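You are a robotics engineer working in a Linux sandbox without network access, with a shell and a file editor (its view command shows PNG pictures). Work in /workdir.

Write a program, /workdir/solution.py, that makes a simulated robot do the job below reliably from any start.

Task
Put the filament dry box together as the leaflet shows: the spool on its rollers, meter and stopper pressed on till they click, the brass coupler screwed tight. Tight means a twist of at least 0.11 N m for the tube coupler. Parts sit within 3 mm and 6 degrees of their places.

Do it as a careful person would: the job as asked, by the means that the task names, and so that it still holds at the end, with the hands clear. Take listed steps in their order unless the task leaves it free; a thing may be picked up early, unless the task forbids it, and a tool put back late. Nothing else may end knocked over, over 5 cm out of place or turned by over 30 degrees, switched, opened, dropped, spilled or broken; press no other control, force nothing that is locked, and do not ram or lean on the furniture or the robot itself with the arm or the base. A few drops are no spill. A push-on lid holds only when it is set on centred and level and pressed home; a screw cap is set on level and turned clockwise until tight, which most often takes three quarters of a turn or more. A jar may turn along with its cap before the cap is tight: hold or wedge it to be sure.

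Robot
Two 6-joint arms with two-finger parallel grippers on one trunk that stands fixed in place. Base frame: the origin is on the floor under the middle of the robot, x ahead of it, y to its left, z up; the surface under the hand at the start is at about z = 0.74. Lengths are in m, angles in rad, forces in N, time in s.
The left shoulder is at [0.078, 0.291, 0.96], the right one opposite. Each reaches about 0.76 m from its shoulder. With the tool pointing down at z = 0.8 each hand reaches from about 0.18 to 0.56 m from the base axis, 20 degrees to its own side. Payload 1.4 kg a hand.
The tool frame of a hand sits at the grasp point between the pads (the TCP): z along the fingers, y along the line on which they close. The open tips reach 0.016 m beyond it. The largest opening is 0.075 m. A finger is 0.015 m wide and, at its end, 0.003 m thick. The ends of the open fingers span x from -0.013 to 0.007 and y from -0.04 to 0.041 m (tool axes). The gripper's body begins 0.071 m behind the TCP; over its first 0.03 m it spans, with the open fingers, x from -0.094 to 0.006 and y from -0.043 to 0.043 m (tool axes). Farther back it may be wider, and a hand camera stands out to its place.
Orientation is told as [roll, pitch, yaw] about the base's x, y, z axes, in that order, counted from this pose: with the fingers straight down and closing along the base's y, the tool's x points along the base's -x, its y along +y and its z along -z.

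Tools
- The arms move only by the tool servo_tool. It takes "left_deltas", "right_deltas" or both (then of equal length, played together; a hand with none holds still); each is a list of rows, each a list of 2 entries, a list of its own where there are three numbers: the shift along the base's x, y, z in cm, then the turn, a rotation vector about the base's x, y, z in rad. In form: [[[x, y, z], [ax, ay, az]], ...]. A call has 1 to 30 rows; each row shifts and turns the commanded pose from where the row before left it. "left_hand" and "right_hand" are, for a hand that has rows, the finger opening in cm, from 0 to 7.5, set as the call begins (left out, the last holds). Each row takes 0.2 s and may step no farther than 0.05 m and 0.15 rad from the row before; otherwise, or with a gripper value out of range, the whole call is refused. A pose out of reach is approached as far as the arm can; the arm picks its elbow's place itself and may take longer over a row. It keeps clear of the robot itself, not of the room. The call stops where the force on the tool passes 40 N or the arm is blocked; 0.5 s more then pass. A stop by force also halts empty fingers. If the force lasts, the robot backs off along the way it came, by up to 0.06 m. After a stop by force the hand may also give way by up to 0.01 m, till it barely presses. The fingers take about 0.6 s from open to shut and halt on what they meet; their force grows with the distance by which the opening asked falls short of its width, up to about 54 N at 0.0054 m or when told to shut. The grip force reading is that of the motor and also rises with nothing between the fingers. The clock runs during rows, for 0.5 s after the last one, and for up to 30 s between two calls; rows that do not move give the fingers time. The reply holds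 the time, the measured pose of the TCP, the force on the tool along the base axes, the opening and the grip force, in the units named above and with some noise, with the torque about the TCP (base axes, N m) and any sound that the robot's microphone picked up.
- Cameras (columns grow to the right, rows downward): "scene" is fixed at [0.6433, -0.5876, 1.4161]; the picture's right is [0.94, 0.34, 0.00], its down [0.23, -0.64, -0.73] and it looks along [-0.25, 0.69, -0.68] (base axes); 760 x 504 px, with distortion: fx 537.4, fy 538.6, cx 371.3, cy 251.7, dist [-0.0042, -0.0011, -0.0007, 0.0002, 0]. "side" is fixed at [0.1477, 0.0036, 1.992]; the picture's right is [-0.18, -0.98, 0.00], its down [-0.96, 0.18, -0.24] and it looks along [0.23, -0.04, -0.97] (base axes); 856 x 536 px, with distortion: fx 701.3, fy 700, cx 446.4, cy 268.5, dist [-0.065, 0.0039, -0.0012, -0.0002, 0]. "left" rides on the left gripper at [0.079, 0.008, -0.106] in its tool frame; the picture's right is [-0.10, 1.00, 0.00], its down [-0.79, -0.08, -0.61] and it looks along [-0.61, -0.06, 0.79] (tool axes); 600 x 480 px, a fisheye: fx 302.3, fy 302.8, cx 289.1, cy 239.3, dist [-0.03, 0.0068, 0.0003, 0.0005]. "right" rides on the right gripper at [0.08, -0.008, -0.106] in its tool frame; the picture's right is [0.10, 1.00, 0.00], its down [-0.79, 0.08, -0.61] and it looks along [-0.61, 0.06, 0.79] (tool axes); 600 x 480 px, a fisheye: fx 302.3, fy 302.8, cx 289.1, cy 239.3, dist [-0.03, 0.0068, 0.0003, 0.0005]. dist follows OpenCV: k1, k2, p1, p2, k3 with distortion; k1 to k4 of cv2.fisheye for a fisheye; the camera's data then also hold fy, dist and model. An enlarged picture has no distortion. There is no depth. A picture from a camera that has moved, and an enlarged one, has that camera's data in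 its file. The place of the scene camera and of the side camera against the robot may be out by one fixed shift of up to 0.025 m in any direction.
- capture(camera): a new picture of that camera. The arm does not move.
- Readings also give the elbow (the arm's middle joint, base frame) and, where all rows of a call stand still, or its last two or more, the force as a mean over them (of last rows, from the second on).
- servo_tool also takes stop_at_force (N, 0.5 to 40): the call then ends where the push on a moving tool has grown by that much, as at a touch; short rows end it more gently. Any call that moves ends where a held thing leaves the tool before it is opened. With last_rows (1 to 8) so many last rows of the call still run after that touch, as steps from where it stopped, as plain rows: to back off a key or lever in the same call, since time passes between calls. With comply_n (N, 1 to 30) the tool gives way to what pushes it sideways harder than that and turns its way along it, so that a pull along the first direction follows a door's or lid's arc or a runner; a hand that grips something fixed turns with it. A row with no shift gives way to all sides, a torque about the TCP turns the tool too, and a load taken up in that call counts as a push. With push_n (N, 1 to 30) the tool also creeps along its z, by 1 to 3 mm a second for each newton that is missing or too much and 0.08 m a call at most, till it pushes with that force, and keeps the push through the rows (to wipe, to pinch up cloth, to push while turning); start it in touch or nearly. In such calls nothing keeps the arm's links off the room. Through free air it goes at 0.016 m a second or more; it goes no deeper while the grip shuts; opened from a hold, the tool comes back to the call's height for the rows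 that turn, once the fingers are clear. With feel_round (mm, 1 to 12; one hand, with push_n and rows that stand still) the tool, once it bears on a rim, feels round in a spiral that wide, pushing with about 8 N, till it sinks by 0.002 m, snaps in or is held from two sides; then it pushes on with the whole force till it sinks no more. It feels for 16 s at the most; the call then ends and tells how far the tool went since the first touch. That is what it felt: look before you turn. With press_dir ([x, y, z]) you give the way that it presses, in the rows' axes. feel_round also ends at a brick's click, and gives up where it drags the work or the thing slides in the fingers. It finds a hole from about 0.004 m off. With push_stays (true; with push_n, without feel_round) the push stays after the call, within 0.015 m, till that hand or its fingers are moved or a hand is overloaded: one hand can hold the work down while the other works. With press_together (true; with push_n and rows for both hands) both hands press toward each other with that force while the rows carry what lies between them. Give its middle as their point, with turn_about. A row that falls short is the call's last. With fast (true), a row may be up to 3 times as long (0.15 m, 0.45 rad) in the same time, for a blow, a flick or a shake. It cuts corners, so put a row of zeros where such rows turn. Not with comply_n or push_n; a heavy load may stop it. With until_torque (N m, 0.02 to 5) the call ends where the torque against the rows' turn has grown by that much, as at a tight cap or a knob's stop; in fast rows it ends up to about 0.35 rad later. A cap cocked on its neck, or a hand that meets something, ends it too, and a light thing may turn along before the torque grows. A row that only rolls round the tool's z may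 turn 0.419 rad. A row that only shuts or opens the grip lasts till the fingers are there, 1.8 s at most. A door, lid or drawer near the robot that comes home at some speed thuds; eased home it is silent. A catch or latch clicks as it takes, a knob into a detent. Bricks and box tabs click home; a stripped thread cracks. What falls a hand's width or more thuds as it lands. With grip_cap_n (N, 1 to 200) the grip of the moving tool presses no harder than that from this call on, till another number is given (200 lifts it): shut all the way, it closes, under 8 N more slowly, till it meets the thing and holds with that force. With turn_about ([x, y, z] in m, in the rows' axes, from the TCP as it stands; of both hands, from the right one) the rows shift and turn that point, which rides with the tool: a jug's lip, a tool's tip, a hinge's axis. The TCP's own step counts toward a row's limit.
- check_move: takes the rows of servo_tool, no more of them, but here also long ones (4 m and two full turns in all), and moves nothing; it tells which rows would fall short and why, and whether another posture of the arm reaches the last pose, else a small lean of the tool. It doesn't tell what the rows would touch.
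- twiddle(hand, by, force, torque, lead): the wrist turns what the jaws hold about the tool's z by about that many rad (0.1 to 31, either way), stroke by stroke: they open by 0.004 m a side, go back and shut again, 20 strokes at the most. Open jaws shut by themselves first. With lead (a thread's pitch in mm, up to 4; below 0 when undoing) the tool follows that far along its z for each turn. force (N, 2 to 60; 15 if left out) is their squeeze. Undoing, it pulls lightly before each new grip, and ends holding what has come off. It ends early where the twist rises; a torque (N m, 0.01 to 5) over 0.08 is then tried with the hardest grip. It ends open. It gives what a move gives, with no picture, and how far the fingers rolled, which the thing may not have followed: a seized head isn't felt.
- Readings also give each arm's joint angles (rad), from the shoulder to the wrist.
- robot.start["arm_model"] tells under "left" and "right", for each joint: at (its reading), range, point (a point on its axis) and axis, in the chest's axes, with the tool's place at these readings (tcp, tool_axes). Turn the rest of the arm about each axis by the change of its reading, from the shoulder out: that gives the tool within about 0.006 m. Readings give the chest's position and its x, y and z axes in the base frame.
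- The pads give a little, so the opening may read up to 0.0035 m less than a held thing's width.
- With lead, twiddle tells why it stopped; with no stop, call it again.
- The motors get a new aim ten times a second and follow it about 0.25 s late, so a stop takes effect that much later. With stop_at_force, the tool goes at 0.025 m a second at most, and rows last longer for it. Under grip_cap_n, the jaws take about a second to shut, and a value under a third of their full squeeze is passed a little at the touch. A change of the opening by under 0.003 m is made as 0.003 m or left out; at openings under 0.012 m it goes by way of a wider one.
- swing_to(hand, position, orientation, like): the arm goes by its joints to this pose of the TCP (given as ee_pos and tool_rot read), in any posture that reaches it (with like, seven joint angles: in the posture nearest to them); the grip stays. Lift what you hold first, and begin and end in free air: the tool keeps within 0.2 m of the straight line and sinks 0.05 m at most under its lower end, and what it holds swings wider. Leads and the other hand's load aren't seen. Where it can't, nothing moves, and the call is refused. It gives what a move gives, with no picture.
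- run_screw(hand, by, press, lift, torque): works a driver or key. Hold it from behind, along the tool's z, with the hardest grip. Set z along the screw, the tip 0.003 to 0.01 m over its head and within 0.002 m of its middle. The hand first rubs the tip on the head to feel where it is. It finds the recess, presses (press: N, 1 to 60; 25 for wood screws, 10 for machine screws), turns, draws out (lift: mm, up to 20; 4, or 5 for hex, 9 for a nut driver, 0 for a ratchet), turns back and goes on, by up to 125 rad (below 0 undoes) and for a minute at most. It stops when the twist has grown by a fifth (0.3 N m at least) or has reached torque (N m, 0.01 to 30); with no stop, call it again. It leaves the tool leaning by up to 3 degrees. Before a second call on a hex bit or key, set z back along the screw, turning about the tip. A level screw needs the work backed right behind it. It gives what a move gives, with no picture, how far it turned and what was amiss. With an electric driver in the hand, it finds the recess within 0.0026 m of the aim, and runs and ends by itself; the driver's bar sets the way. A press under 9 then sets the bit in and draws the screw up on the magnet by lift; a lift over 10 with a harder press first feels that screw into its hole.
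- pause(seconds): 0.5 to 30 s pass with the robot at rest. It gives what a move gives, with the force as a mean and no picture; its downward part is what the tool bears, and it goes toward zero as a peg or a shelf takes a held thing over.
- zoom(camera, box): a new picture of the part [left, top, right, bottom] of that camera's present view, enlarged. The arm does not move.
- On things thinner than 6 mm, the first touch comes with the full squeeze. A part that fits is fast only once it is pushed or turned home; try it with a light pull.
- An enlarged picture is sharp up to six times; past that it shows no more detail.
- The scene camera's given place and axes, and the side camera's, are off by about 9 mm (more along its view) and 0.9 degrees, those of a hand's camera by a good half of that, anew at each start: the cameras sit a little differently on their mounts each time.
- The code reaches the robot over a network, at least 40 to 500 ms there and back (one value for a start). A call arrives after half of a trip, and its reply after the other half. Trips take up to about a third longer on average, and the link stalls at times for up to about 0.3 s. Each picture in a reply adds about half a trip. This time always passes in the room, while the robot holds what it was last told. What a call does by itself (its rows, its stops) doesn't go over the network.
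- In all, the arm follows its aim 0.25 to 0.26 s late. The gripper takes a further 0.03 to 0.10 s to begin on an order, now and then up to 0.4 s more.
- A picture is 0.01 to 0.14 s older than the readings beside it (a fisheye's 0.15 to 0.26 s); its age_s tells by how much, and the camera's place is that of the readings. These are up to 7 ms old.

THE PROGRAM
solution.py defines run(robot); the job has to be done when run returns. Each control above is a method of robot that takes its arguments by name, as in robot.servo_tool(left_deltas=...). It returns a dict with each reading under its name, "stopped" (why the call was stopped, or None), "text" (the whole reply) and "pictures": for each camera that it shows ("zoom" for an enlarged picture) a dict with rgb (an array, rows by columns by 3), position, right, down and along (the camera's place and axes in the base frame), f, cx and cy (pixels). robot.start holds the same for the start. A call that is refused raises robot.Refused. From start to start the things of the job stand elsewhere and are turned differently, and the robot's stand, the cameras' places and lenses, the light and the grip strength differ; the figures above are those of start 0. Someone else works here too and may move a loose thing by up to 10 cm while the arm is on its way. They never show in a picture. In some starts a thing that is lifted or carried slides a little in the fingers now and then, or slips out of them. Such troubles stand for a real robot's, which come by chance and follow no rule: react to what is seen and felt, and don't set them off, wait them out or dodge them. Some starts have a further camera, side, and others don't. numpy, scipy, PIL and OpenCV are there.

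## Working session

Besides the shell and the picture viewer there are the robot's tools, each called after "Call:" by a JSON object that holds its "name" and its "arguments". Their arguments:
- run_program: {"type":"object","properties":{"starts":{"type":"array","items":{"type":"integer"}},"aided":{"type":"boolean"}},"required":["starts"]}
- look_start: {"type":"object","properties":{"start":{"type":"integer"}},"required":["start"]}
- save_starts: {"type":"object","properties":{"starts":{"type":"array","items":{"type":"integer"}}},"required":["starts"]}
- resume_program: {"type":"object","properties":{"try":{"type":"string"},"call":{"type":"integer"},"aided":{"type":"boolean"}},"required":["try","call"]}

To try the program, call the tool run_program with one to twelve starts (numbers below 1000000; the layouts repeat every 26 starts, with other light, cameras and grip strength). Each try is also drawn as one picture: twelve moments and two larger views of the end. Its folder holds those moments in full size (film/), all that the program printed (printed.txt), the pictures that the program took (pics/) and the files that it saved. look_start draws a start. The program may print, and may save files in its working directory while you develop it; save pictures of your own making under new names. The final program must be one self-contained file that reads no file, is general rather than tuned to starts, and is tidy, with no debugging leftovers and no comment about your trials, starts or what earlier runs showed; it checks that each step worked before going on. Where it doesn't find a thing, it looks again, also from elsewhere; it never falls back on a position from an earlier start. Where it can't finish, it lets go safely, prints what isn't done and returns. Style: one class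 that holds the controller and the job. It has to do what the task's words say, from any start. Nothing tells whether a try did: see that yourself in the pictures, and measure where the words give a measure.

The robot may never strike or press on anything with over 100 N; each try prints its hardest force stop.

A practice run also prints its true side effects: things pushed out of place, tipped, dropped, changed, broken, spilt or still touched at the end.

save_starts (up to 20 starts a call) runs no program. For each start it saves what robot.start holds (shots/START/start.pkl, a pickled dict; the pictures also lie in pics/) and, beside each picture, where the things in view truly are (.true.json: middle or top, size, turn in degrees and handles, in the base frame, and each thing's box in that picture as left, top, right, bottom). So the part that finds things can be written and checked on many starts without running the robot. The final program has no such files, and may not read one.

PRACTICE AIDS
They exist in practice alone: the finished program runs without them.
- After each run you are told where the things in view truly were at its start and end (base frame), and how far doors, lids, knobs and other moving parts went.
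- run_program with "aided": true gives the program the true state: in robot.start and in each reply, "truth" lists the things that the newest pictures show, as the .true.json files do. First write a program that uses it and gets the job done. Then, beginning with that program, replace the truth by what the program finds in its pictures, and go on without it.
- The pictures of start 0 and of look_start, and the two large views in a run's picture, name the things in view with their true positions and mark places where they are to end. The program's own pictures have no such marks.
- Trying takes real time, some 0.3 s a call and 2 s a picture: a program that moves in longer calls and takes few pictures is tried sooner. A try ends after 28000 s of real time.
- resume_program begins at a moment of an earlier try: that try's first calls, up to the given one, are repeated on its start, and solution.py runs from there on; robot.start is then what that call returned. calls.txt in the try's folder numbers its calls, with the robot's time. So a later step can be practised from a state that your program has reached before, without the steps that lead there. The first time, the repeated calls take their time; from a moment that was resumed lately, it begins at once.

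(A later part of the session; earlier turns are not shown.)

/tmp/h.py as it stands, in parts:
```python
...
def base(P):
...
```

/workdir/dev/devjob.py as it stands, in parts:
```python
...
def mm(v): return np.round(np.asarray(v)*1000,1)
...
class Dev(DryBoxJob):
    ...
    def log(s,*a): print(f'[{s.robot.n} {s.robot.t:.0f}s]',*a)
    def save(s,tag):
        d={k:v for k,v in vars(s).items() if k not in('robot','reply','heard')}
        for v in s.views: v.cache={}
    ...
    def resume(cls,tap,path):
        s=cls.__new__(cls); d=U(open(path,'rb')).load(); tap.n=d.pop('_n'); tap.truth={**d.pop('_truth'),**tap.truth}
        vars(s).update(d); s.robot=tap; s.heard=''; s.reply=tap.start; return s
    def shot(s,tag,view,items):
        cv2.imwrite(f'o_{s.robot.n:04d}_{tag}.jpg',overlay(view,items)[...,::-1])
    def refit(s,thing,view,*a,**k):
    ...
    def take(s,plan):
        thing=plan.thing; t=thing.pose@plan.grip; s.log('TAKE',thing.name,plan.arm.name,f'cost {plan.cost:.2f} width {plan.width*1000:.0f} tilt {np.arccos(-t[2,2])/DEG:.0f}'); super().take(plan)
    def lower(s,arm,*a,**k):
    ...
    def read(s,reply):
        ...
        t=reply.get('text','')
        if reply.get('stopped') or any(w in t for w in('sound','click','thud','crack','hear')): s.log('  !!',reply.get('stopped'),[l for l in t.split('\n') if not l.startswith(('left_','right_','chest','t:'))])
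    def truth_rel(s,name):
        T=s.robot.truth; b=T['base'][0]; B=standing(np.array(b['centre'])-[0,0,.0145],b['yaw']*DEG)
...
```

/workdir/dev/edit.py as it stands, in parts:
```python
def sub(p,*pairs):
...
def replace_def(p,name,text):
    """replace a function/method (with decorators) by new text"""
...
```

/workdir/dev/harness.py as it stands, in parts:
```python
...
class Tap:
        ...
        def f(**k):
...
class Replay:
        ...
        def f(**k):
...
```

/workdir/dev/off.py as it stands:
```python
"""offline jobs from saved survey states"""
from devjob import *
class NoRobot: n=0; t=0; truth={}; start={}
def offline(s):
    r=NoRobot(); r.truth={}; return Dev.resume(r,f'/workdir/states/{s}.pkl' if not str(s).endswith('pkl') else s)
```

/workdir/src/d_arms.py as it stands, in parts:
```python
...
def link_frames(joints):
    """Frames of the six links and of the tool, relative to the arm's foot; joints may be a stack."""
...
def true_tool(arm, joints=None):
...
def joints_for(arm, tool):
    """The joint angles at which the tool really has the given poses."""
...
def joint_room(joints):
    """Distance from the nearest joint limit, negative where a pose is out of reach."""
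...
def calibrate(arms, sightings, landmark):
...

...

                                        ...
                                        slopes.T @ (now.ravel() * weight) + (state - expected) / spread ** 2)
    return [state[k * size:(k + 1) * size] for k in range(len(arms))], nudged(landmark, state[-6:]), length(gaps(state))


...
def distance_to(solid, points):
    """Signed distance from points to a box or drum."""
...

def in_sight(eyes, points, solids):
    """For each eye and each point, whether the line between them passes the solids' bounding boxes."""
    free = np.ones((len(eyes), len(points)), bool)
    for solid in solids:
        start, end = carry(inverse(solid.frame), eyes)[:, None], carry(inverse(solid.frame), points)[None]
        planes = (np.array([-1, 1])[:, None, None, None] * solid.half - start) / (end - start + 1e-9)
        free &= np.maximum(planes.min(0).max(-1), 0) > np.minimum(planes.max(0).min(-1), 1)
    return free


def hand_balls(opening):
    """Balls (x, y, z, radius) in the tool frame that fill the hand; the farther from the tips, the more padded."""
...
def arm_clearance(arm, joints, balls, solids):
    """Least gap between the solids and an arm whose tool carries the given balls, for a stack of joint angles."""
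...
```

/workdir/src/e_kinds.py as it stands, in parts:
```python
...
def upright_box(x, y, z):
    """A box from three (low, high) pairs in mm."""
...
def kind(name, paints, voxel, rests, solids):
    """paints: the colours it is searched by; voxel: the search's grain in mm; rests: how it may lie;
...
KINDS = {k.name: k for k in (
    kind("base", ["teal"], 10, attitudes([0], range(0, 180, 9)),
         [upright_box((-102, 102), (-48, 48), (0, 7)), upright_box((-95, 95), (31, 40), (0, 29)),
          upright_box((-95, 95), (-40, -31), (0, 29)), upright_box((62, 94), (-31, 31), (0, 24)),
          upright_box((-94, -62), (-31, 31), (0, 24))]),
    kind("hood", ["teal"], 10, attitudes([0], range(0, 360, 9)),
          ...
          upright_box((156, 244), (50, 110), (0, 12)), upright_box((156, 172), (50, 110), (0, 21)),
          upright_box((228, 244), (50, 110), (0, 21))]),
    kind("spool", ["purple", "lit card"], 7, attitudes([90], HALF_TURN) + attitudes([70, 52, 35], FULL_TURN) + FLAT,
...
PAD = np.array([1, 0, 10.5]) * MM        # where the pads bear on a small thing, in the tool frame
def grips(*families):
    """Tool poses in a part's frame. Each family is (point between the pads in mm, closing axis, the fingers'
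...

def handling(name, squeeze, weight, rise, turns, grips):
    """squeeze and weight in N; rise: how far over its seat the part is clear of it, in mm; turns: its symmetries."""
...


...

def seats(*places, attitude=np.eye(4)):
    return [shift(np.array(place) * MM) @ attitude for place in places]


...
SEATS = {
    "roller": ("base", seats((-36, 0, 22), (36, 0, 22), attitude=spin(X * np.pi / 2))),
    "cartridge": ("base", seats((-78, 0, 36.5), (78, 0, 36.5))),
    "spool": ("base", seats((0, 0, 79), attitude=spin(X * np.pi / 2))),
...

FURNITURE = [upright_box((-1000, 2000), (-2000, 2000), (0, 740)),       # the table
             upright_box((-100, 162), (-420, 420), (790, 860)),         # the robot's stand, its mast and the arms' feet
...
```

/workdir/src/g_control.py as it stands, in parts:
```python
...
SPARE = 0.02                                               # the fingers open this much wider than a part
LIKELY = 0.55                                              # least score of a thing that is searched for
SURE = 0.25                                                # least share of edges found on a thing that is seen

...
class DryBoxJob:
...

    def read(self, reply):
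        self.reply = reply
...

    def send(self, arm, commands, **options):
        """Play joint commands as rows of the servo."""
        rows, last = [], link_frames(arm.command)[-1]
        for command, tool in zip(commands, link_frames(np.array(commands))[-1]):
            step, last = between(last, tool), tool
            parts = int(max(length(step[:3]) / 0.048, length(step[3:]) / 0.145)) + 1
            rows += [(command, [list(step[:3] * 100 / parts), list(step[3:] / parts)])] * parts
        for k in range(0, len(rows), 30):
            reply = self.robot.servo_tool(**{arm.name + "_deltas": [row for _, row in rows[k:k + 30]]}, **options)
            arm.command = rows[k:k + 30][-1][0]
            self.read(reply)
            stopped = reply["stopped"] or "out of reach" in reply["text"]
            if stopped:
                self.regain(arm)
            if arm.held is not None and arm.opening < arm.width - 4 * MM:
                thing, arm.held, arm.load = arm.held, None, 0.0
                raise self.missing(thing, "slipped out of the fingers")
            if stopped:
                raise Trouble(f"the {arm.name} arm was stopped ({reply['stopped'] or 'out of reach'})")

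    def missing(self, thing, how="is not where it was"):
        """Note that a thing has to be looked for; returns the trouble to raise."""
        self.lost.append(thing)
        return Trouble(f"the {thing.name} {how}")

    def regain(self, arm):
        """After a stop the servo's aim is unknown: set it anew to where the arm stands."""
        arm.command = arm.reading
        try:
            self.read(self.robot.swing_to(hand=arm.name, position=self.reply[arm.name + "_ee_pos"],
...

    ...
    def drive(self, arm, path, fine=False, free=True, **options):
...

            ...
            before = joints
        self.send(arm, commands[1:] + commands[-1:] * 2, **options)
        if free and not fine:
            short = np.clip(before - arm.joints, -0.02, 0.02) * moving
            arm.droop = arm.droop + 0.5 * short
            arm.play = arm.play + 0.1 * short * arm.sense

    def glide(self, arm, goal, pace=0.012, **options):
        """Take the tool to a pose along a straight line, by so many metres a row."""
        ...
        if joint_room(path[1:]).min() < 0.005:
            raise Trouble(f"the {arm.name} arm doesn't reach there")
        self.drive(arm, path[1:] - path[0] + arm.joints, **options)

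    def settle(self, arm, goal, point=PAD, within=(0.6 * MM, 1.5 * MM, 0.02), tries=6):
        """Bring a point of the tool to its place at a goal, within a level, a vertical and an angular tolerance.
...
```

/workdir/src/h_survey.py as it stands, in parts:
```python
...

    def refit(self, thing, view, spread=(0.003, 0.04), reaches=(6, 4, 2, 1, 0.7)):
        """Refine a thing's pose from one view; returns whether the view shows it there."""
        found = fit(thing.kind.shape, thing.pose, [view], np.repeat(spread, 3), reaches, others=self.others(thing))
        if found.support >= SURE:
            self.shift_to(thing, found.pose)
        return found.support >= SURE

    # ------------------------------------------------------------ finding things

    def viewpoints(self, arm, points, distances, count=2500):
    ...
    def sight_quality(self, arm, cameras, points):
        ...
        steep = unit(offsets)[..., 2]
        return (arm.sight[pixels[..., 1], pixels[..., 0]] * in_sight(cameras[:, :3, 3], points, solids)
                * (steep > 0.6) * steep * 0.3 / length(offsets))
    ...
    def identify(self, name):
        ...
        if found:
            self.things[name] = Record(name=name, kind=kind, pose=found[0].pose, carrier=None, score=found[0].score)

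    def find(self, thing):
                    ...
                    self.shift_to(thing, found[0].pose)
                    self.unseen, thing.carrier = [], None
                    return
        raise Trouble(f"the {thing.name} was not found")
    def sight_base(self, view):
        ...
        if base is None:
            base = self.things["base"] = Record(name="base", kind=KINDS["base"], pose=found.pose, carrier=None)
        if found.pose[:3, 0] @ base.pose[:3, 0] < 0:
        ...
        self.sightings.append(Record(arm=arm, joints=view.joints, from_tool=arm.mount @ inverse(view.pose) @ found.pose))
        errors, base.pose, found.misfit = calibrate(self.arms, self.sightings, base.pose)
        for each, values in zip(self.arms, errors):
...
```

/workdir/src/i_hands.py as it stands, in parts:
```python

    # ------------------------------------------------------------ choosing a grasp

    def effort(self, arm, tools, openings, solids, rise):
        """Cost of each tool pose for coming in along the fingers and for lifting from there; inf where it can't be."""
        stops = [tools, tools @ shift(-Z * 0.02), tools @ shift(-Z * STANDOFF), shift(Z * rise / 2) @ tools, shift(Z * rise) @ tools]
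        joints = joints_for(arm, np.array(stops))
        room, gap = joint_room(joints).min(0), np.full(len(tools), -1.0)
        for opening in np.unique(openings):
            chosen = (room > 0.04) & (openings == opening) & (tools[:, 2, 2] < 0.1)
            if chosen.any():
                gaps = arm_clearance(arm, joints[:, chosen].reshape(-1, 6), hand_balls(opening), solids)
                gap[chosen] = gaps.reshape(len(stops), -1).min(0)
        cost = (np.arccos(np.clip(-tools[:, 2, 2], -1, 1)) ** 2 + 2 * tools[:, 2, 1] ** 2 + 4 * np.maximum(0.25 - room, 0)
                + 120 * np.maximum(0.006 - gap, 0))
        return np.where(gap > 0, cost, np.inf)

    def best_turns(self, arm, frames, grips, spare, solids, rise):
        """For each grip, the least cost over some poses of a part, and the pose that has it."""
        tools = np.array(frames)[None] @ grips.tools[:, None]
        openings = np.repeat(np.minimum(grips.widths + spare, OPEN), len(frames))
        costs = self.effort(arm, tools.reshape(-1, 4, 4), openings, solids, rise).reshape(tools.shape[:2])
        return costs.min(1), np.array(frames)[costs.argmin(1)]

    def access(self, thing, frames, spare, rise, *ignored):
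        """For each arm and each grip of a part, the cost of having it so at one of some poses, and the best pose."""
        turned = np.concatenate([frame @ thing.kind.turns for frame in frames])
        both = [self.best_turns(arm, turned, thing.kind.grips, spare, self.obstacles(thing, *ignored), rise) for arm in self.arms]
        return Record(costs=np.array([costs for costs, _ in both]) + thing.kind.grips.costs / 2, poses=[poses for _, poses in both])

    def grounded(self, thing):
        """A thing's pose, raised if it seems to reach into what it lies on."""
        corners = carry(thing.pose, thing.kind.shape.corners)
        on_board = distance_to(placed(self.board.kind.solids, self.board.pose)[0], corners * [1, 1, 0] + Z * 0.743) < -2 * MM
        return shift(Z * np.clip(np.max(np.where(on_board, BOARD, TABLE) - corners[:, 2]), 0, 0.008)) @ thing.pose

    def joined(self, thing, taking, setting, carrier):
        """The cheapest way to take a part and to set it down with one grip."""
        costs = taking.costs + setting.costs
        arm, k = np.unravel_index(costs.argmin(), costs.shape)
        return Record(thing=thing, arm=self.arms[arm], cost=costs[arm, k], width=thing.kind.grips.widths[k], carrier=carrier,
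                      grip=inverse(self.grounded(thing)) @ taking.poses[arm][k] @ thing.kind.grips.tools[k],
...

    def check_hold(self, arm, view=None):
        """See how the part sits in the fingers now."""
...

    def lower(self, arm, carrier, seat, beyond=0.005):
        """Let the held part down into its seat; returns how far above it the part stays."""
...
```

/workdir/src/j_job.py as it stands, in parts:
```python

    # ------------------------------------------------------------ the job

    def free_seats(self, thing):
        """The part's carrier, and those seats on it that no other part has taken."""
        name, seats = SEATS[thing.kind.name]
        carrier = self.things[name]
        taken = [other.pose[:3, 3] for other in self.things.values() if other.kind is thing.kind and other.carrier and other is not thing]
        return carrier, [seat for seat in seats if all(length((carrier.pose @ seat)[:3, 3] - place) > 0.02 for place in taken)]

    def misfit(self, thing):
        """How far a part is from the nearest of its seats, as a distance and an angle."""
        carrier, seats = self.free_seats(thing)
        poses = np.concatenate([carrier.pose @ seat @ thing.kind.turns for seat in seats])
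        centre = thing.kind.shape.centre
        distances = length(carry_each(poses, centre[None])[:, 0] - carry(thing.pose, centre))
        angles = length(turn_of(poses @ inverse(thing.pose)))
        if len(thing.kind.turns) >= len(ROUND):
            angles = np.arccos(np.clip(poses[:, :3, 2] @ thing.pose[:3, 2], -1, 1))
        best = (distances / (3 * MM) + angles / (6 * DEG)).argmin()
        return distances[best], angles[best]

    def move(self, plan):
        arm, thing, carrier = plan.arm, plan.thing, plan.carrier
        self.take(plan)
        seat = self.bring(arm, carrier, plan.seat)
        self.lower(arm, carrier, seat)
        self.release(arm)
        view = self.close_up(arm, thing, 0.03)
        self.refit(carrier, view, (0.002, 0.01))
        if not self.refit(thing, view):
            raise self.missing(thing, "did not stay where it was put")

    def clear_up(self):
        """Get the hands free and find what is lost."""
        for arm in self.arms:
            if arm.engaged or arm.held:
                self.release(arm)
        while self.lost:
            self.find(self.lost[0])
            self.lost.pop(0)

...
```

View /workdir/tmp/m.png

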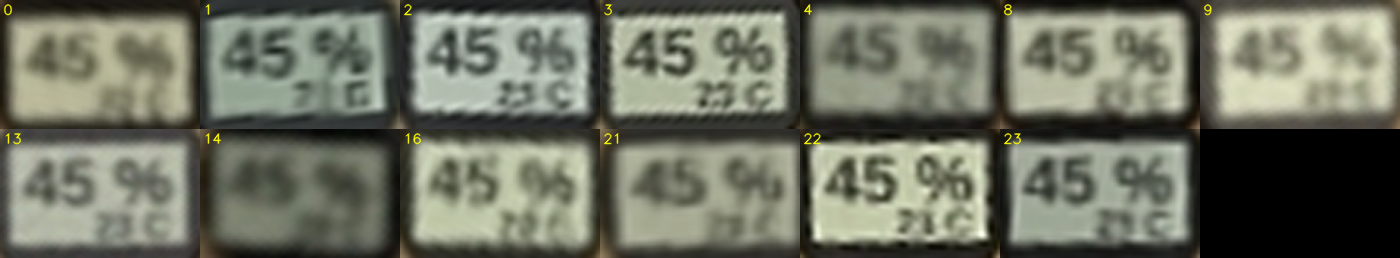

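```bash
cd /workdir; python3 - <<'E'
import sys,re; sys.path.insert(0,'dev')
from edit import *
s=open('src/e_kinds.py').read()
a=s.index('def handling('); b=s.index('def seats(')
s=s[:a]+'''def handling(name, squeeze, weight, looks, turns, stands, grips):
    """squeeze and weight in N; looks: the heights over its seat at which the part is lined up, in mm, the last just
    before it enters; turns: its symmetries; stands: the attitudes in which it may be put aside."""
    vars(KINDS[name]).update(squeeze=squeeze, weight=weight, looks=np.array(looks) * MM, turns=np.array(turns),
                             stands=stands, grips=grips)


def yawed(step, span=180, attitude=np.eye(4)):
    return [each @ attitude for each in spins(Z, np.arange(0, span, step) * DEG)]


ON_SIDE, ROUND = spin(Y * np.pi / 2), yawed(10, 360)
ROUND_BOTH_WAYS = ROUND + yawed(10, 360, spin(X * np.pi))
SLIGHT, STEEP = range(-40, 41, 10), range(-70, 71, 10)
handling("roller", 20, 0.2, (32, 20), ROUND_BOTH_WAYS, yawed(45, 180, ON_SIDE),
         grips(*[((1, 0, z), Y, -X, STEEP, 16, abs(z) / 40) for z in (-10, 0, 10)]))
handling("cartridge", 20, 0.4, (32, 19), [np.eye(4)] + [spin(axis * np.pi) for axis in (X, Y, Z)],
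         yawed(45) + yawed(45, 180, ON_SIDE),
         grips(*[((0, 0, z), X, -Z, STEEP, 22, cost) for z, cost in ((12, 0), (19, 0.3))],
               *[((0, 0, z), Y, -Z, STEEP, 50, cost) for z, cost in ((12, 0.15), (19, 0.45))]))
handling("spool", 30, 3.0, (40, 26, 11), ROUND_BOTH_WAYS, yawed(45, 180, ON_SIDE),
         grips(*[((r, 0, 0), Z, -X, range(-45, 46, 15), 44, cost) for r, cost in ((33, 0), (45, 0.5))]))
handling("hood", 30, 2.5, (146, 136, 75, 36, 25), [np.eye(4)], yawed(45, 360),
         grips(*[((0, 0, 153), axis * s, -Z, range(-50, 51, 5), width, cost)
                 for axis, width, cost in ((X, 44, 0), (Y, 14, 1)) for s in (-1, 1)]))
handling("meter", 25, 0.2, (21, 9), [np.eye(4)], yawed(120, 360),
         grips(*[((0, 0, 5), each[:3, 0], -Z, SLIGHT, 41, 0) for each in ROUND]))
handling("stopper", 25, 0.05, (23, 11), ROUND, [np.eye(4)] + yawed(90, 360, ON_SIDE), grips(((0, 0, 1.5), Y, -Z, STEEP, 17, 0)))
handling("coupler", 20, 0.2, (23, 11), ROUND, [np.eye(4)], grips(((0, 0, -0.5), Y, -Z, STEEP, 21.6, 0)))


'''+s[b:]
s=s.replace("upright_box((228, 244), (50, 110), (0, 21))]),","upright_box((228, 244), (50, 110), (0, 21)), upright_box((-600, -310), (-150, 150), (0, 48))]),")
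open('src/e_kinds.py','w').write(s)
replace_def('d_arms.py','in_sight','''
def in_sight(eyes, points, solids):
    """Whether the lines from eyes to points pass the solids' bounding boxes."""
    free = np.ones(np.broadcast(eyes, points).shape[:-1], bool)
    for solid in solids:
        start, end = carry(inverse(solid.frame), eyes), carry(inverse(solid.frame), points)
        planes = np.array([(side * solid.half - start) / (end - start + 1e-9) for side in (-1, 1)])
        free &= np.maximum(planes.min(0).max(-1), 0) > np.minimum(planes.max(0).min(-1), 1)
    return free
''')
sub('h_survey.py',('in_sight(cameras[:, :3, 3], points, solids)','in_sight(cameras[:, None, :3, 3], points, solids)'),
 ('''            self.things[name] = Record(name=name, kind=kind, pose=found[0].pose, carrier=None, score=found[0].score)''',
  '''            self.things[name] = Record(name=name, kind=kind, pose=found[0].pose, carrier=None, fast=False)
            self.orient(self.things[name], self.views)

    def orient(self, thing, views):
        """Tell which way round the meter lies: its display is blank in the lower left corner."""
        if thing.kind.name == "meter":
            corner, lighter = block(np.linspace(-11, -4, 8), np.linspace(-6, -2.5, 4), (8,)) * MM, 0
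            for view in best_views(views, carry(thing.pose, thing.kind.core), self.others(thing), 3):
                pixels = project(view.lens, carry(inverse(view.pose) @ thing.pose, [corner, corner * [-1, -1, 1]]))
                blank, written = cv2.remap(blurred(view, 0.7), pixels.astype(np.float32), None, cv2.INTER_LINEAR).mean((1, 2))
                lighter += blank - written
            thing.pose = thing.pose @ spin(Z * np.pi * (lighter < 0))'''),
 ('''                    self.unseen, thing.carrier = [], None
''','''                    self.orient(thing, views)
                    self.unseen, thing.carrier = [], None
'''),('pose=found.pose, carrier=None)','pose=found.pose, carrier=None, fast=False)'),
 ('errors, base.pose, found.misfit = calibrate','errors, base.pose = calibrate'))
sub('d_arms.py',(', nudged(landmark, state[-6:]), length(gaps(state))',', nudged(landmark, state[-6:])'))
replace_def('h_survey.py','refit','''
    def refit(self, thing, view, spread=(0.003, 0.04), reaches=(6, 4, 2, 1, 0.7)):
        """Refine a thing's pose from one view; returns False if the view shows that it is not there."""
        found = fit(thing.kind.shape, thing.pose, [view], np.repeat(spread, 3), reaches, int(400 + 5000 * thing.kind.size),
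                    others=self.others(thing))
        if found.support >= SURE:
            self.shift_to(thing, found.pose)
        return found.support >= SURE or found.seen < 0.12
''')
replace_def('g_control.py','send','''
    def send(self, arm, commands, **options):
        """Play joint commands as rows of the servo; returns whether a stop that the options ask for ended them."""
        rows, last = [], link_frames(arm.command)[-1]
        for command, tool in zip(commands, link_frames(np.array(commands))[-1]):
            step, last = between(last, tool), tool
            parts = int(max(length(step[:3]) / 0.048, length(step[3:]) / 0.145)) + 1
            rows += [(command, [list(step[:3] * 100 / parts), list(step[3:] / parts)])] * parts
        for k in range(0, len(rows), 30):
            reply = self.robot.servo_tool(**{arm.name + "_deltas": [row for _, row in rows[k:k + 30]]}, **options)
            arm.command = rows[k:k + 30][-1][0]
            self.read(reply)
            stopped = reply["stopped"] or ("out of reach" if "out of reach" in reply["text"] else "")
            if "pose is now the measured one" in stopped:
                arm.command, arm.sense = arm.reading, np.zeros(6)
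            elif stopped or "push_n" in options:
                self.regain(arm)
            if arm.held is not None and arm.opening < arm.width - 4 * MM:
                thing, arm.held, arm.load = arm.held, None, 0.0
                raise self.missing(thing, "slipped out of the fingers")
            if stopped and options.keys() & {"push_n", "until_torque"}:
                return True
            if stopped:
                raise Trouble(f"the {arm.name} arm was stopped ({stopped})")
        return False
''')
sub('g_control.py',('        arm.command = arm.reading\n        try:','        arm.command, arm.sense = arm.reading, np.zeros(6)\n        try:'),
 ('        self.send(arm, commands[1:] + commands[-1:] * 2, **options)\n','        stopped = self.send(arm, commands[1:] + commands[-1:] * 2, **options)\n'),
 ('            arm.play = arm.play + 0.1 * short * arm.sense\n','            arm.play = arm.play + 0.1 * short * arm.sense\n        return stopped\n'),
 ('SURE = 0.25 ','SURE = 0.2  '),
 ('within=(0.6 * MM, 1.5 * MM, 0.02), tries=6','within=(0.8 * MM, 2.5 * MM, 0.03), tries=6'),
 ('LIKELY = 0.55 ','DETOUR = 2.0                                               # cost of putting a part down on its way\nLIKELY = 0.55 '))
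open('src/i_hands.py','w').write('''
    # ------------------------------------------------------------ choosing a grasp

    def effort(self, arm, tools, openings, solids, rise, margin=0.06):
        """Cost of each tool pose for coming in along the fingers and for lifting from there; inf where it can't be."""
        stops = [tools, tools @ shift(-Z * 0.02), tools @ shift(-Z * STANDOFF), shift(Z * rise / 2) @ tools, shift(Z * rise) @ tools]
        joints = joints_for(arm, np.array(stops))
        rooms, gap = joint_room(joints), np.full(len(tools), -1.0)
        for opening in np.unique(openings):
            chosen = (rooms.min(0) > margin) & (openings == opening) & (tools[:, 2, 2] < 0.1)
            if chosen.any():
                gaps = arm_clearance(arm, joints[:, chosen].reshape(-1, 6), hand_balls(opening), solids)
                gap[chosen] = gaps.reshape(len(stops), -1).min(0)
        cost = np.full(len(tools), np.inf)
        good = gap > (margin - 0.06) / 15
        blind = ~in_sight((stops[2][good] @ arm.mount)[:, :3, 3], tools[good, :3, 3] + Z * 0.015, solids)
        cost[good] = (np.arccos(np.clip(-tools[good, 2, 2], -1, 1)) ** 2 + 2 * tools[good, 2, 1] ** 2 + 0.8 * blind
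                      + 4 * np.maximum(0.25 - rooms[0, good], 0) + 120 * np.maximum(0.006 - gap[good], 0))
        return cost

    def best_turns(self, arm, thing, frames, grips, stage, solids, margin=0.06):
        """For each grip, the least cost of having a part so in one of some frames, and the pose that has it.

        stage is "take", "leave" or "seat". A screw's seat costs less where the hand can turn it on for long.
        """
        poses = np.concatenate([frame @ thing.kind.turns for frame in frames])
        tools = poses[None] @ grips.tools[:, None]
        openings = np.minimum(grips.widths + SPARE / (1 if stage == "take" else 2), OPEN)
        rise = thing.kind.looks[0] if stage == "seat" else self.lift_for(thing, frames[0])
        costs = self.effort(arm, tools.reshape(-1, 4, 4), np.repeat(openings, len(poses)), solids, rise, margin)
        costs = costs.reshape(tools.shape[:2])
        if stage == "seat" and thing.kind.name == "coupler":
            costs = np.minimum(np.maximum.accumulate([np.roll(costs, k, 1) for k in range(STROKE + 1)]), costs + 5).mean(0)
        return costs.min(1), poses[costs.argmin(1)]

    def lift_for(self, thing, frame):
        """How high a part is lifted before it is carried off: out of its seat, if it is there."""
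        carrier = self.things[SEATS[thing.kind.name][0]]
        return max(0.03, thing.kind.looks[0] * (length((inverse(carrier.pose) @ frame)[:2, 3]) < 0.06))

    def access(self, thing, frames, stage, *ignored):
        """For each arm and each grip of a part, the cost of having it so in one of some frames, and the best pose."""
        both = [self.best_turns(arm, thing, frames, thing.kind.grips, stage, self.obstacles(thing, *ignored)) for arm in self.arms]
        return Record(costs=np.array([costs for costs, _ in both]) + thing.kind.grips.costs / 2, poses=[poses for _, poses in both])

    def grounded(self, thing):
        """A thing's pose, raised if it seems to reach into what it lies on."""
        corners = carry(thing.pose, thing.kind.shape.corners)
        return shift(Z * np.clip(np.max(np.where(self.on_board(corners), BOARD, TABLE) - corners[:, 2]), 0, 0.008)) @ thing.pose

    def on_board(self, points, border=0.002):
        return (np.abs(carry(inverse(self.board.pose), points)[..., :2]) < self.board.kind.solids[0].half[:2] - border).all(-1)

    def joined(self, thing, taking, setting, carrier):
        """The cheapest way to take a part and to set it down with one grip."""
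        costs = taking.costs + setting.costs
        arm, k = np.unravel_index(costs.argmin(), costs.shape)
        return Record(thing=thing, arm=self.arms[arm], cost=costs[arm, k], width=thing.kind.grips.widths[k], carrier=carrier,
                      grip=inverse(self.grounded(thing)) @ taking.poses[arm][k] @ thing.kind.grips.tools[k],
                      seat=inverse(carrier.pose) @ setting.poses[arm][k])

    def places_aside(self, thing, *avoided):
        """Poses in which a part can stand on a bare place of the board, well away from the base and from some things."""
        spots = carry(self.board.pose, block(np.arange(-0.27, 0.28, 0.015), np.arange(-0.135, 0.14, 0.015), (0.006,)))
        solids = self.obstacles(thing)[len(FURNITURE) + len(self.unseen) + 1:]
        apart = np.min([length(spots - other.pose[:3, 3]) for other in (self.things["base"], *avoided)], 0)
        places = []
        for rest in thing.kind.stands:
            rest = shift(-Z * carry(rest, thing.kind.shape.corners)[:, 2].min()) @ rest
            outline = spots[:, None] + carry(rest, thing.kind.balls[:, :3]) * [1, 1, 0] + Z * 0.008
            room = np.min([(distance_to(solid, outline) - thing.kind.balls[:, 3]).min(1) for solid in solids], 0)
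            usable = (room > 0.015) & self.on_board(outline, thing.kind.balls[:, 3:] + 0.004).all(1)
            for side in (-0.15, 0, 0.15):
                merit = np.minimum(room, 0.06) + 0.5 * np.minimum(apart, 0.17) - 0.3 * length(spots[:, :2] - [0.36, side])
                place = shift(spots[np.where(usable, merit, -9).argmax()]) @ rest
                if usable.any() and not any(np.allclose(place, other, atol=0.04) for other in places):
                    places.append(place)
        return places

    def plan(self, thing):
        """The next move that brings a part nearer to its seat: there, to a better place, or of a thing in the way."""
        carrier, seats = self.free_seats(thing)
        seats = [carrier.pose @ seat for seat in seats]
        taking, seating = self.access(thing, [self.grounded(thing)], "take"), self.access(thing, seats, "seat")
        plans = [self.joined(thing, taking, seating, carrier)]
        if plans[0].cost > 1.5 * DETOUR and np.isfinite(taking.costs).any():
            stages = [self.access(thing, [place], "take") for place in self.places_aside(thing)]
            onward = [(stage.costs + seating.costs).min() + DETOUR for stage in stages]
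            for stage, cost in zip(stages, onward):
                plans.append(self.joined(thing, taking, stage, self.board))
                plans[-1].cost += min(cost, *((stage.costs + other.costs).min() + DETOUR + rest for other, rest in zip(stages, onward)))
        if not any(np.isfinite(plan.cost) for plan in plans):
            plans += self.clearings(thing, seats, taking, seating)
        best = min(plans, key=lambda plan: plan.cost)
        if not np.isfinite(best.cost):
            raise NoWay(f"no grasp for the {thing.name}")
        return best

    def clearings(self, thing, seats, taking, seating):
        """Moves that take a loose part out of the way of another."""
        plans = []
        for other in self.things.values():
            near = min(length(other.pose[:2, 3] - frame[:2, 3]) for frame in (thing.pose, *seats)) < 0.15 + other.kind.size / 2
            if near and other is not thing and other.kind.name in SEATS and other.carrier is None:
                freed = self.access(thing, [self.grounded(thing)], "take", other), self.access(thing, seats, "seat", other)
                if any(np.isfinite(now.costs).sum() > np.isfinite(before.costs).sum() for now, before in zip(freed, (taking, seating))):
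                    gripping = self.access(other, [self.grounded(other)], "take")
                    for place in self.places_aside(other, thing, other):
                        plans.append(self.joined(other, gripping, self.access(other, [place], "leave"), self.board))
                        plans[-1].cost += min((freed[0].costs + freed[1].costs).min(), 2 * DETOUR + freed[0].costs.min() + freed[1].costs.min())
        return plans

    # ------------------------------------------------------------ taking and setting down

    def take(self, plan):
        """Grasp a part as planned and lift it."""
        arm, thing = plan.arm, plan.thing
        self.choose(arm)
        self.travel(arm, joints_for(arm, self.grounded(thing) @ plan.grip @ shift(-Z * STANDOFF)), min(plan.width + SPARE, OPEN))
        if not self.refit(thing, self.close_up(arm, thing, 0.02), (0.004, 0.08), (9, 6, 4, 2, 1, 0.7)):
            raise self.missing(thing)
        arm.engaged = True
        self.glide(arm, thing.pose @ plan.grip @ shift(-Z * 0.022))
        self.settle(arm, thing.pose @ plan.grip @ shift(-Z * 0.022), within=(2 * MM, 4 * MM, 0.04), tries=3)
        self.glide(arm, thing.pose @ plan.grip, 0.006, fine=True)
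        self.refit(thing, self.close_up(arm, thing), (0.0015, 0.03))
        self.settle(arm, thing.pose @ plan.grip, within=(1.8 * MM, 1.5 * MM, 0.05), tries=3)
        self.clasp(arm, thing, plan.width, plan.grip)
        thing.carrier = None
        self.glide(arm, shift(Z * self.lift_for(thing, thing.pose)) @ true_tool(arm), 0.006)
        arm.engaged = False
        self.check_hold(arm)

    def clasp(self, arm, thing, width, grip):
        """Shut the fingers on a part: the pads centre it and turn it square to their faces."""
        self.grip(arm, 0, grip_cap_n=thing.kind.squeeze)
        if abs(arm.opening - width + MM) > 4 * MM:
            raise self.missing(thing, "was missed by the fingers")
        seen, planned = inverse(true_tool(arm)) @ thing.pose, inverse(grip)
        square = pose(swing(seen[:3, :3] @ planned[1, :3], Y)) @ shift(-PAD) @ seen
        arm.held, arm.width, arm.load = thing, arm.opening, thing.kind.weight
        arm.grasp = shift(PAD + Y * (planned[1, 3] - square[1, 3])) @ square

    def check_hold(self, arm):
        """See how the part sits in the fingers now."""
        thing = arm.held
        view = self.close_up(arm, thing)
        tool = true_tool(arm, view.joints)
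        lever = np.eye(6)
        lever[:3, 3:] = np.cross(np.eye(3), arm.grasp[:3, 3] - PAD).T
        spread = np.kron(np.eye(2), tool[:3, :3]) @ lever * [0.002, 0.0005, 0.002, 0.02, 0.1, 0.03]
        found = fit(thing.kind.shape, tool @ arm.grasp, [view], spread @ spread.T, (6, 4, 2, 1, 0.7, 0.5),
                    int(400 + 5000 * thing.kind.size), others=self.others(thing))
        if found.support >= SURE:
            arm.grasp, thing.pose = inverse(tool) @ found.pose, found.pose

    def pose_for(self, arm, frames, stage):
        """Of some frames and their like, the one that the held part can best be brought to."""
        held = Record(tools=inverse(arm.grasp)[None], widths=np.array([arm.width]))
        costs, poses = self.best_turns(arm, arm.held, frames, held, stage, self.obstacles(), 0.012)
        if not np.isfinite(costs[0]):
            raise NoWay(f"the {arm.held.name} can't be set down from this grasp")
        return poses[0]

    @staticmethod
    def over(arm, frame, height):
        """The tool's pose that holds its part at a height over a frame."""
        return shift(Z * height) @ frame @ inverse(arm.grasp)

    def line_up(self, arm, carrier, seat, heights):
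        """Take the held part down over its seat by stages, looking at both before each."""
        for height in [*heights, None]:
            self.check_hold(arm)
            view = self.look_at(arm, (carrier.pose @ seat)[:3, 3], 0.05 + arm.held.kind.size / 3)
            if not self.refit(carrier, view, (0.002, 0.01)):
                raise self.missing(carrier)
            if height is not None:
                arm.engaged = True
                self.glide(arm, self.over(arm, carrier.pose @ seat, height), 0.007)
        self.settle(arm, self.over(arm, carrier.pose @ seat, heights[-1]), self.foot_of(arm))

    @staticmethod
    def foot_of(arm):
        """The middle of the held part's lowest level, in the tool frame."""
        thing = arm.held
        middle = carry(thing.pose, thing.kind.shape.centre)
        return carry(inverse(true_tool(arm)), np.r_[middle[:2], carry(thing.pose, thing.kind.shape.corners)[:, 2].min()])

    def height_over(self, arm, frame):
        return arm.held.pose[2, 3] - frame[2, 3]

    def lower(self, arm, frame, beyond=0.004):
        """Let the held part down toward a frame in short steps, till it is there or bears on something."""
        for _ in range(8):
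            before = self.height_over(arm, frame)
            step = min(0.007, before + beyond)
            if step < 0.003:
                break
            self.glide(arm, self.over(arm, frame, before - step), 0.0036, fine=True, free=False)
            if before - self.height_over(arm, frame) < 0.4 * step:
                break

    def feel(self, arm, push, **options):
        """Feel the held part into the opening that it bears on, and push it down with a force."""
        self.send(arm, [arm.command] * 3, push_n=push, feel_round=4, press_dir=[0, 0, -1], **options)

    def release(self, arm):
        """Let go without a jolt, and draw the hand back."""
        arm.load = 0.0
        self.relax(arm)
        arm.held, arm.engaged = None, False
        self.grip(arm, arm.opening + SPARE / 2)
        self.back_off(arm, -true_tool(arm)[:3, 2] * STANDOFF)

    def back_off(self, arm, step):
        """Shift the tool by as much of a step as the arm can."""
        for share in (1, 0.75, 0.5, 0.25):
            with contextlib.suppress(NoWay):
                return self.glide(arm, shift(step * share) @ true_tool(arm), 0.008)

    def put_aside(self, arm, places):
        """Stand the held part on one of some places."""
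        thing, place = arm.held, self.pose_for(arm, places, "leave")
        self.travel(arm, joints_for(arm, self.over(arm, place, 0.03)))
        self.check_hold(arm)
        self.glide(arm, self.over(arm, place, 0.008), 0.006)
        self.lower(arm, place, 0.01)
        self.release(arm)
        if not self.refit(thing, self.close_up(arm, thing, 0.03), (0.004, 0.08), (9, 6, 4, 2, 1, 0.7)):
            raise self.missing(thing, "did not stay where it was put")
''')
sub('g_control.py',('''            raise Trouble(f"the {arm.name} arm doesn't reach there")''','''            raise NoWay(f"the {arm.name} arm doesn't reach there")'''),
 ('DETOUR = 2.0 ','STROKE = 11                                                # steps of ten degrees in one turn of the wrist\nDETOUR = 2.0 '))
open('src/j_job.py','w').write('''
    # ------------------------------------------------------------ the job

    def free_seats(self, thing):
        """The part's carrier, and those seats on it that no other part has taken."""
        name, seats = SEATS[thing.kind.name]
        carrier = self.things[name]
        taken = [other.pose[:3, 3] for other in self.things.values() if other.kind is thing.kind and other.carrier and other is not thing]
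        return carrier, [seat for seat in seats if all(length((carrier.pose @ seat)[:3, 3] - place) > 0.02 for place in taken)]

    def seated(self, thing):
        """Whether a part lies in one of its seats, as nearly as a picture tells."""
        carrier, seats = self.free_seats(thing)
        poses = np.concatenate([carrier.pose @ seat @ thing.kind.turns for seat in seats])
        centre = thing.kind.shape.centre
        offsets = carry_each(poses, centre[None])[:, 0] - carry(thing.pose, centre)
        angles = length(turn_of(poses @ inverse(thing.pose)))
        if len(thing.kind.turns) >= len(ROUND):
            angles = np.arccos(np.clip(poses[:, :3, 2] @ thing.pose[:3, 2], -1, 1))
        return np.any((length(offsets[:, :2]) < 4 * MM) & (np.abs(offsets[:, 2]) < 4.5 * MM) & (angles < 6 * DEG))

    def insert(self, arm, carrier, seat):
        """Put the held part into its seat, fasten it if it is of such a kind, and let go."""
        thing, looks = arm.held, arm.held.kind.looks
        seat = inverse(carrier.pose) @ self.pose_for(arm, [carrier.pose @ seat], "seat")
        self.travel(arm, joints_for(arm, self.over(arm, carrier.pose @ seat, looks[0])))
        heights = looks[1:]
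        for _ in range(3):
            self.line_up(arm, carrier, seat, heights)
            if self.enter(arm, carrier.pose @ seat):
                break
            self.glide(arm, self.over(arm, carrier.pose @ seat, looks[-2]), 0.006)
            heights = looks[-1:]
        else:
            raise Trouble(f"the {thing.name} doesn't go in")
        self.release(arm)
        view = self.close_up(arm, thing, 0.03)
        self.refit(carrier, view, (0.002, 0.01))
        if not self.refit(thing, view):
            raise self.missing(thing, "did not stay where it was put")

    def enter(self, arm, seat):
        """Take the held part home from just over its seat; returns whether it went in."""
        thing, entry = arm.held, arm.held.kind.looks[-1]
        self.lower(arm, seat)
        if thing.kind.name == "coupler":
            return self.screw(arm, seat)
        if thing.kind.name in PRESSED:
            return self.press(arm, seat)
        if self.height_over(arm, seat) > 0.005:
            self.feel(arm, 6)
        return self.height_over(arm, seat) < max(0.4 * entry, 0.006)

    def press(self, arm, seat):
        """Press the held part on till it clicks."""
        self.heard = ""
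        self.grip(arm, 0, grip_cap_n=50)
        self.feel(arm, 30)
        arm.held.fast = "click" in self.heard
        return arm.held.fast

    def screw(self, arm, seat):
        """Set the held coupler on its thread and turn it clockwise, stroke by stroke, till it is tight."""
        thing = arm.held
        self.feel(arm, 8)
        grip, width = inverse(arm.grasp), arm.width
        for _ in range(12):
            start, axis = true_tool(arm), shift(thing.pose[:3, 3])
            tools = axis @ spins(Z, -np.arange(4 * STROKE + 1) * 2.5 * DEG) @ inverse(axis) @ start
            free = np.isfinite(self.effort(arm, tools, np.full(len(tools), width + 0.008), self.obstacles(), 0.005, 0.02))
            tools = tools[:max(2, np.append(free, False).argmin())]
            path = joints_for(arm, shift(-Z * 0.002) @ tools) - joints_for(arm, start) + arm.joints
            if self.drive(arm, path[1:], free=False, until_torque=TWIST):
                thing.fast = True
                return True
            self.relax(arm)
            arm.held, home = None, shift(thing.pose[:3, 3] - axis[:3, 3]) @ start
            self.grip(arm, width + 0.008)
            self.drive(arm, path[::-3] + joints_for(arm, home) - path[0])
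            self.settle(arm, home, within=(1.2 * MM, 1.2 * MM, 0.05), tries=3)
            thing.pose = home @ inverse(grip)
            self.clasp(arm, thing, width, grip)
        return False

    def clear_up(self):
        """Get the hands free and find what is lost."""
        for arm in self.arms:
            if arm.held is not None:
                if arm.engaged:
                    self.back_off(arm, Z * self.lift_for(arm.held, arm.held.pose))
                    arm.engaged = False
                self.put_aside(arm, self.places_aside(arm.held))
            elif arm.engaged:
                self.release(arm)
        while self.lost:
            self.find(self.lost[0])
            self.lost.pop(0)

    def install(self, thing):
        for _ in range(8):
            try:
                self.clear_up()
                if thing.fast or self.seated(thing) and thing.kind.name not in FASTENED:
                    thing.carrier = self.free_seats(thing)[0]
                    return
                plan = self.plan(thing)
                self.take(plan)
                if plan.carrier is self.board:
                    self.put_aside(plan.arm, [self.board.pose @ plan.seat])
                else:
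                    self.insert(plan.arm, plan.carrier, plan.seat)
            except Trouble as trouble:
                print(f"Trying again: {trouble}.")
        raise Trouble(f"the {thing.name} could not be fitted")
''')
sub('e_kinds.py',('FURNITURE = [','PRESSED = ("stopper", "meter")\nFASTENED = (*PRESSED, "coupler")\nTWIST = 0.16        # N m, a safe margin over tight\n\nFURNITURE = ['))
s=open('dev/devjob.py').read()
a=s.index('    def check_hold'); b=s.index('    def settle')
s=s[:a]+'''    def close_up(s,*a):
        s._v=super().close_up(*a); return s._v
    def check_hold(s,arm):
        g=arm.grasp; super().check_hold(arm); f=LAST[0]
        s.log('  hold',f'open {arm.opening*1000:.1f} sup {f.support:.2f} seen {f.seen:.2f} moved',mm(between(g,arm.grasp)))
        s.shot('hold',s._v,[(arm.held.kind.shape,f.pose)])
    def off(s,arm,frame): return mm(arm.held.pose[:3,3]-frame[:3,3])
    def feel(s,arm,*a,**k):
        p=true_tool(arm); t=s.robot.t; super().feel(arm,*a,**k); s.log('  feel',a,'moved',mm(between(p,true_tool(arm))),'F',arm.force,f'{s.robot.t-t:.0f}s')
    def enter(s,arm,seat):
        r=super().enter(arm,seat); s.log('  enter',r,s.off(arm,seat)); return r
    def drive(s,arm,*a,**k):
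        p=true_tool(arm); r=super().drive(arm,*a,**k)
        if 'until_torque' in k: s.log('  stroke',r,mm(between(p,true_tool(arm))),'F',arm.force,'T',mm(arm.torque))
        return r
    def install(s,thing):
        super().install(thing); s.log('PLACED',thing.name,s.truth_rel(thing.kind.name))
'''+s[b:]
a=s.index('    def lower'); b=s.index('    def read')
s=s[:a]+'''    def lower(s,arm,frame,*a):
        n=s.robot.n; super().lower(arm,frame,*a); s.log('  lower: off',s.off(arm,frame),'F',arm.force,s.robot.n-n,'steps')
'''+s[b:]
s=s.replace("""s.log('  !!',reply.get('stopped'),[l for l in t.split('\\n') if not l.startswith(('left_','right_','chest','t:'))])""","""s.log('  !!',[l.replace('; the commanded pose is now the measured one','.') for l in t.split('\\n') if not l.startswith(('left_','right_','chest','t:','left joints','right joints'))])""")
s=s.replace("tilt {np.arccos(-t[2,2])/DEG:.0f}')","tilt {np.arccos(-t[2,2])/DEG:.0f} to {plan.carrier.name}')")
s=s.replace("if k not in('robot','reply','heard')","if k not in('robot','reply','heard','_v')")
s=s.replace("s.reply=tap.start; return s","s.reply=tap.start\n        for t in s.things.values(): t.fast=getattr(t,'fast',False)\n        return s")
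open('dev/devjob.py','w').write(s)
E
cat > tmp/p2.py <<'E'
import sys; sys.path.insert(0,'/workdir/dev')
from off import *
for s in sys.argv[1:]:
    job=offline(s); line=f'{s:>2} '; t0=time.process_time(); job.orient(job.things['meter'],job.views)
    for n in ("roller 1","roller 2","cartridge 1","cartridge 2","spool","hood","stopper","meter","coupler"):
        th=job.things[n]; line+='| '+n[:3]+' '
        for k in range(5):
            try: p=job.plan(th)
            except Trouble:
                c,ss=job.free_seats(th); line+=f'NONE({np.isfinite(job.access(th,[job.grounded(th)],"take").costs).sum()},{np.isfinite(job.access(th,[c.pose@x for x in ss],"seat").costs).sum()}) '; th.pose=c.pose@ss[0]; th.carrier=c; break
            a=p.thing.pose@p.grip; line+=('' if p.thing is th else p.thing.name[:3]+':')+f'{p.arm.name[0]}{p.cost:.1f}/{np.arccos(-a[2,2])/DEG:.0f} '
            p.thing.pose=p.carrier.pose@p.seat
            if p.carrier is not job.board: th.carrier=p.carrier; break
    print(line,round(time.process_time()-t0),flush=True)
E
(python3 tmp/p2.py 0 1 2 3 4 8 9 > tmp/a.txt 2>&1 & python3 tmp/p2.py 13 14 16 21 22 23 > tmp/b.txt 2>&1; wait); cat tmp/a.txt tmp/b.txt
```

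```text
 0 | rol r0.3/1 | rol r0.3/11 | car r1.6/52 | car r0.4/21 | spo r0.0/5 | hoo r1.5/49 | sto NONE(0,17) | met r0.9/18 | cou r1.2/21  2
/workdir/tmp/p2.py:11: RuntimeWarning: invalid value encountered in arccos
  a=p.thing.pose@p.grip; line+=('' if p.thing is th else p.thing.name[:3]+':')+f'{p.arm.name[0]}{p.cost:.1f}/{np.arccos(-a[2,2])/DEG:.0f} '
 1 | rol r0.6/29 | rol r0.5/8 | car r0.5/29 | car l7.8/22 r4.2/40 l0.0/nan | spo r0.0/1 | hoo l0.7/34 | sto l0.8/9 | met l0.8/20 | cou l0.8/10  6
 2 | rol r0.1/16 | rol r0.7/18 | car r0.2/5 | car l3.2/40 l0.1/10 | spo r0.1/5 | hoo l1.4/49 | sto l1.5/29 | met r0.8/20 | cou l1.2/20  4
 3 | rol r0.5/24 | rol NONE(0,15) | car l0.1/11 | car l0.7/31 | spo NONE(0,28) | hoo l1.0/40 | sto l1.2/29 | met r3.0/29 l0.4/nan | cou l5.2/4 l2.4/40  10
 4 | rol r0.2/12 | rol r0.7/20 | car l0.0/1 | car l2.1/39 | spo r0.1/2 | hoo l1.0/40 | sto l0.8/19 | met l1.5/31 | cou l1.6/27  1
 8 | rol r0.5/25 | rol r0.7/10 | car r0.1/9 | car NONE(0,39) | spo r0.0/1 | hoo r1.0/39 | sto NONE(0,21) | met l2.7/13 r0.5/0 | cou r2.1/39  5
 9 | rol r1.1/20 | rol r1.7/32 | car r0.5/30 | car hoo:l3.8/10 r4.1/40 l0.7/20 | spo NONE(0,14) | hoo l1.5/50 | sto l1.3/29 | met l1.5/40 | cou l1.5/27  9
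13 | rol l0.1/6 | rol r0.3/15 | car l2.3/10 l0.0/0 | car l2.7/20 l0.3/10 | spo r0.1/1 | hoo l0.4/24 | sto l0.3/3 | met l0.7/19 | cou r2.5/44  6
/workdir/tmp/p2.py:11: RuntimeWarning: invalid value encountered in arccos
  a=p.thing.pose@p.grip; line+=('' if p.thing is th else p.thing.name[:3]+':')+f'{p.arm.name[0]}{p.cost:.1f}/{np.arccos(-a[2,2])/DEG:.0f} '
14 | rol r0.2/10 | rol r0.3/6 | car l0.1/9 | car r0.4/21 | spo r0.0/4 | hoo l0.7/33 | sto r1.2/20 | met l2.9/18 l0.4/nan | cou l1.8/30  3
16 | rol r0.1/1 | rol r0.0/5 | car r0.0/2 | car r0.6/30 | spo NONE(0,15) | hoo r1.0/40 | sto NONE(0,16) | met NONE(0,86) | cou r0.7/10  5
21 | rol r0.2/14 | rol r0.1/6 | car r0.1/9 | car r1.9/20 | spo r0.0/1 | hoo r0.7/35 | sto r0.8/12 | met r0.5/8 | cou r4.7/29 r0.9/10  2
22 | rol r0.2/4 | rol r0.9/31 | car r0.1/11 | car r0.3/10 | spo r0.0/2 | hoo r1.4/25 | sto r0.7/9 | met r0.4/2 | cou r1.6/32  2
23 | rol r0.0/2 | rol r2.3/38 | car l0.2/12 | car r0.1/9 | spo r0.0/0 | hoo l1.0/40 | sto NONE(0,21) | met r1.0/2 | cou r0.8/5  2
```

```bash
cd /workdir; cat > solution.py <<'E'
import sys; sys.path.insert(0,'/workdir/dev')
from devjob import *
def run(robot):
    job=start(robot)
    try:
        job.survey(); job.save('survey')
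        for n in ("roller 1","roller 2","cartridge 1","cartridge 2","spool","hood","stopper","meter","coupler"): job.install(job.things[n])
        for a in job.arms: job.park(a)
    except Exception: traceback.print_exc(file=sys.stdout)
    finally: job.robot.save(); job.save('end')
E
```

```text
(no output)
```

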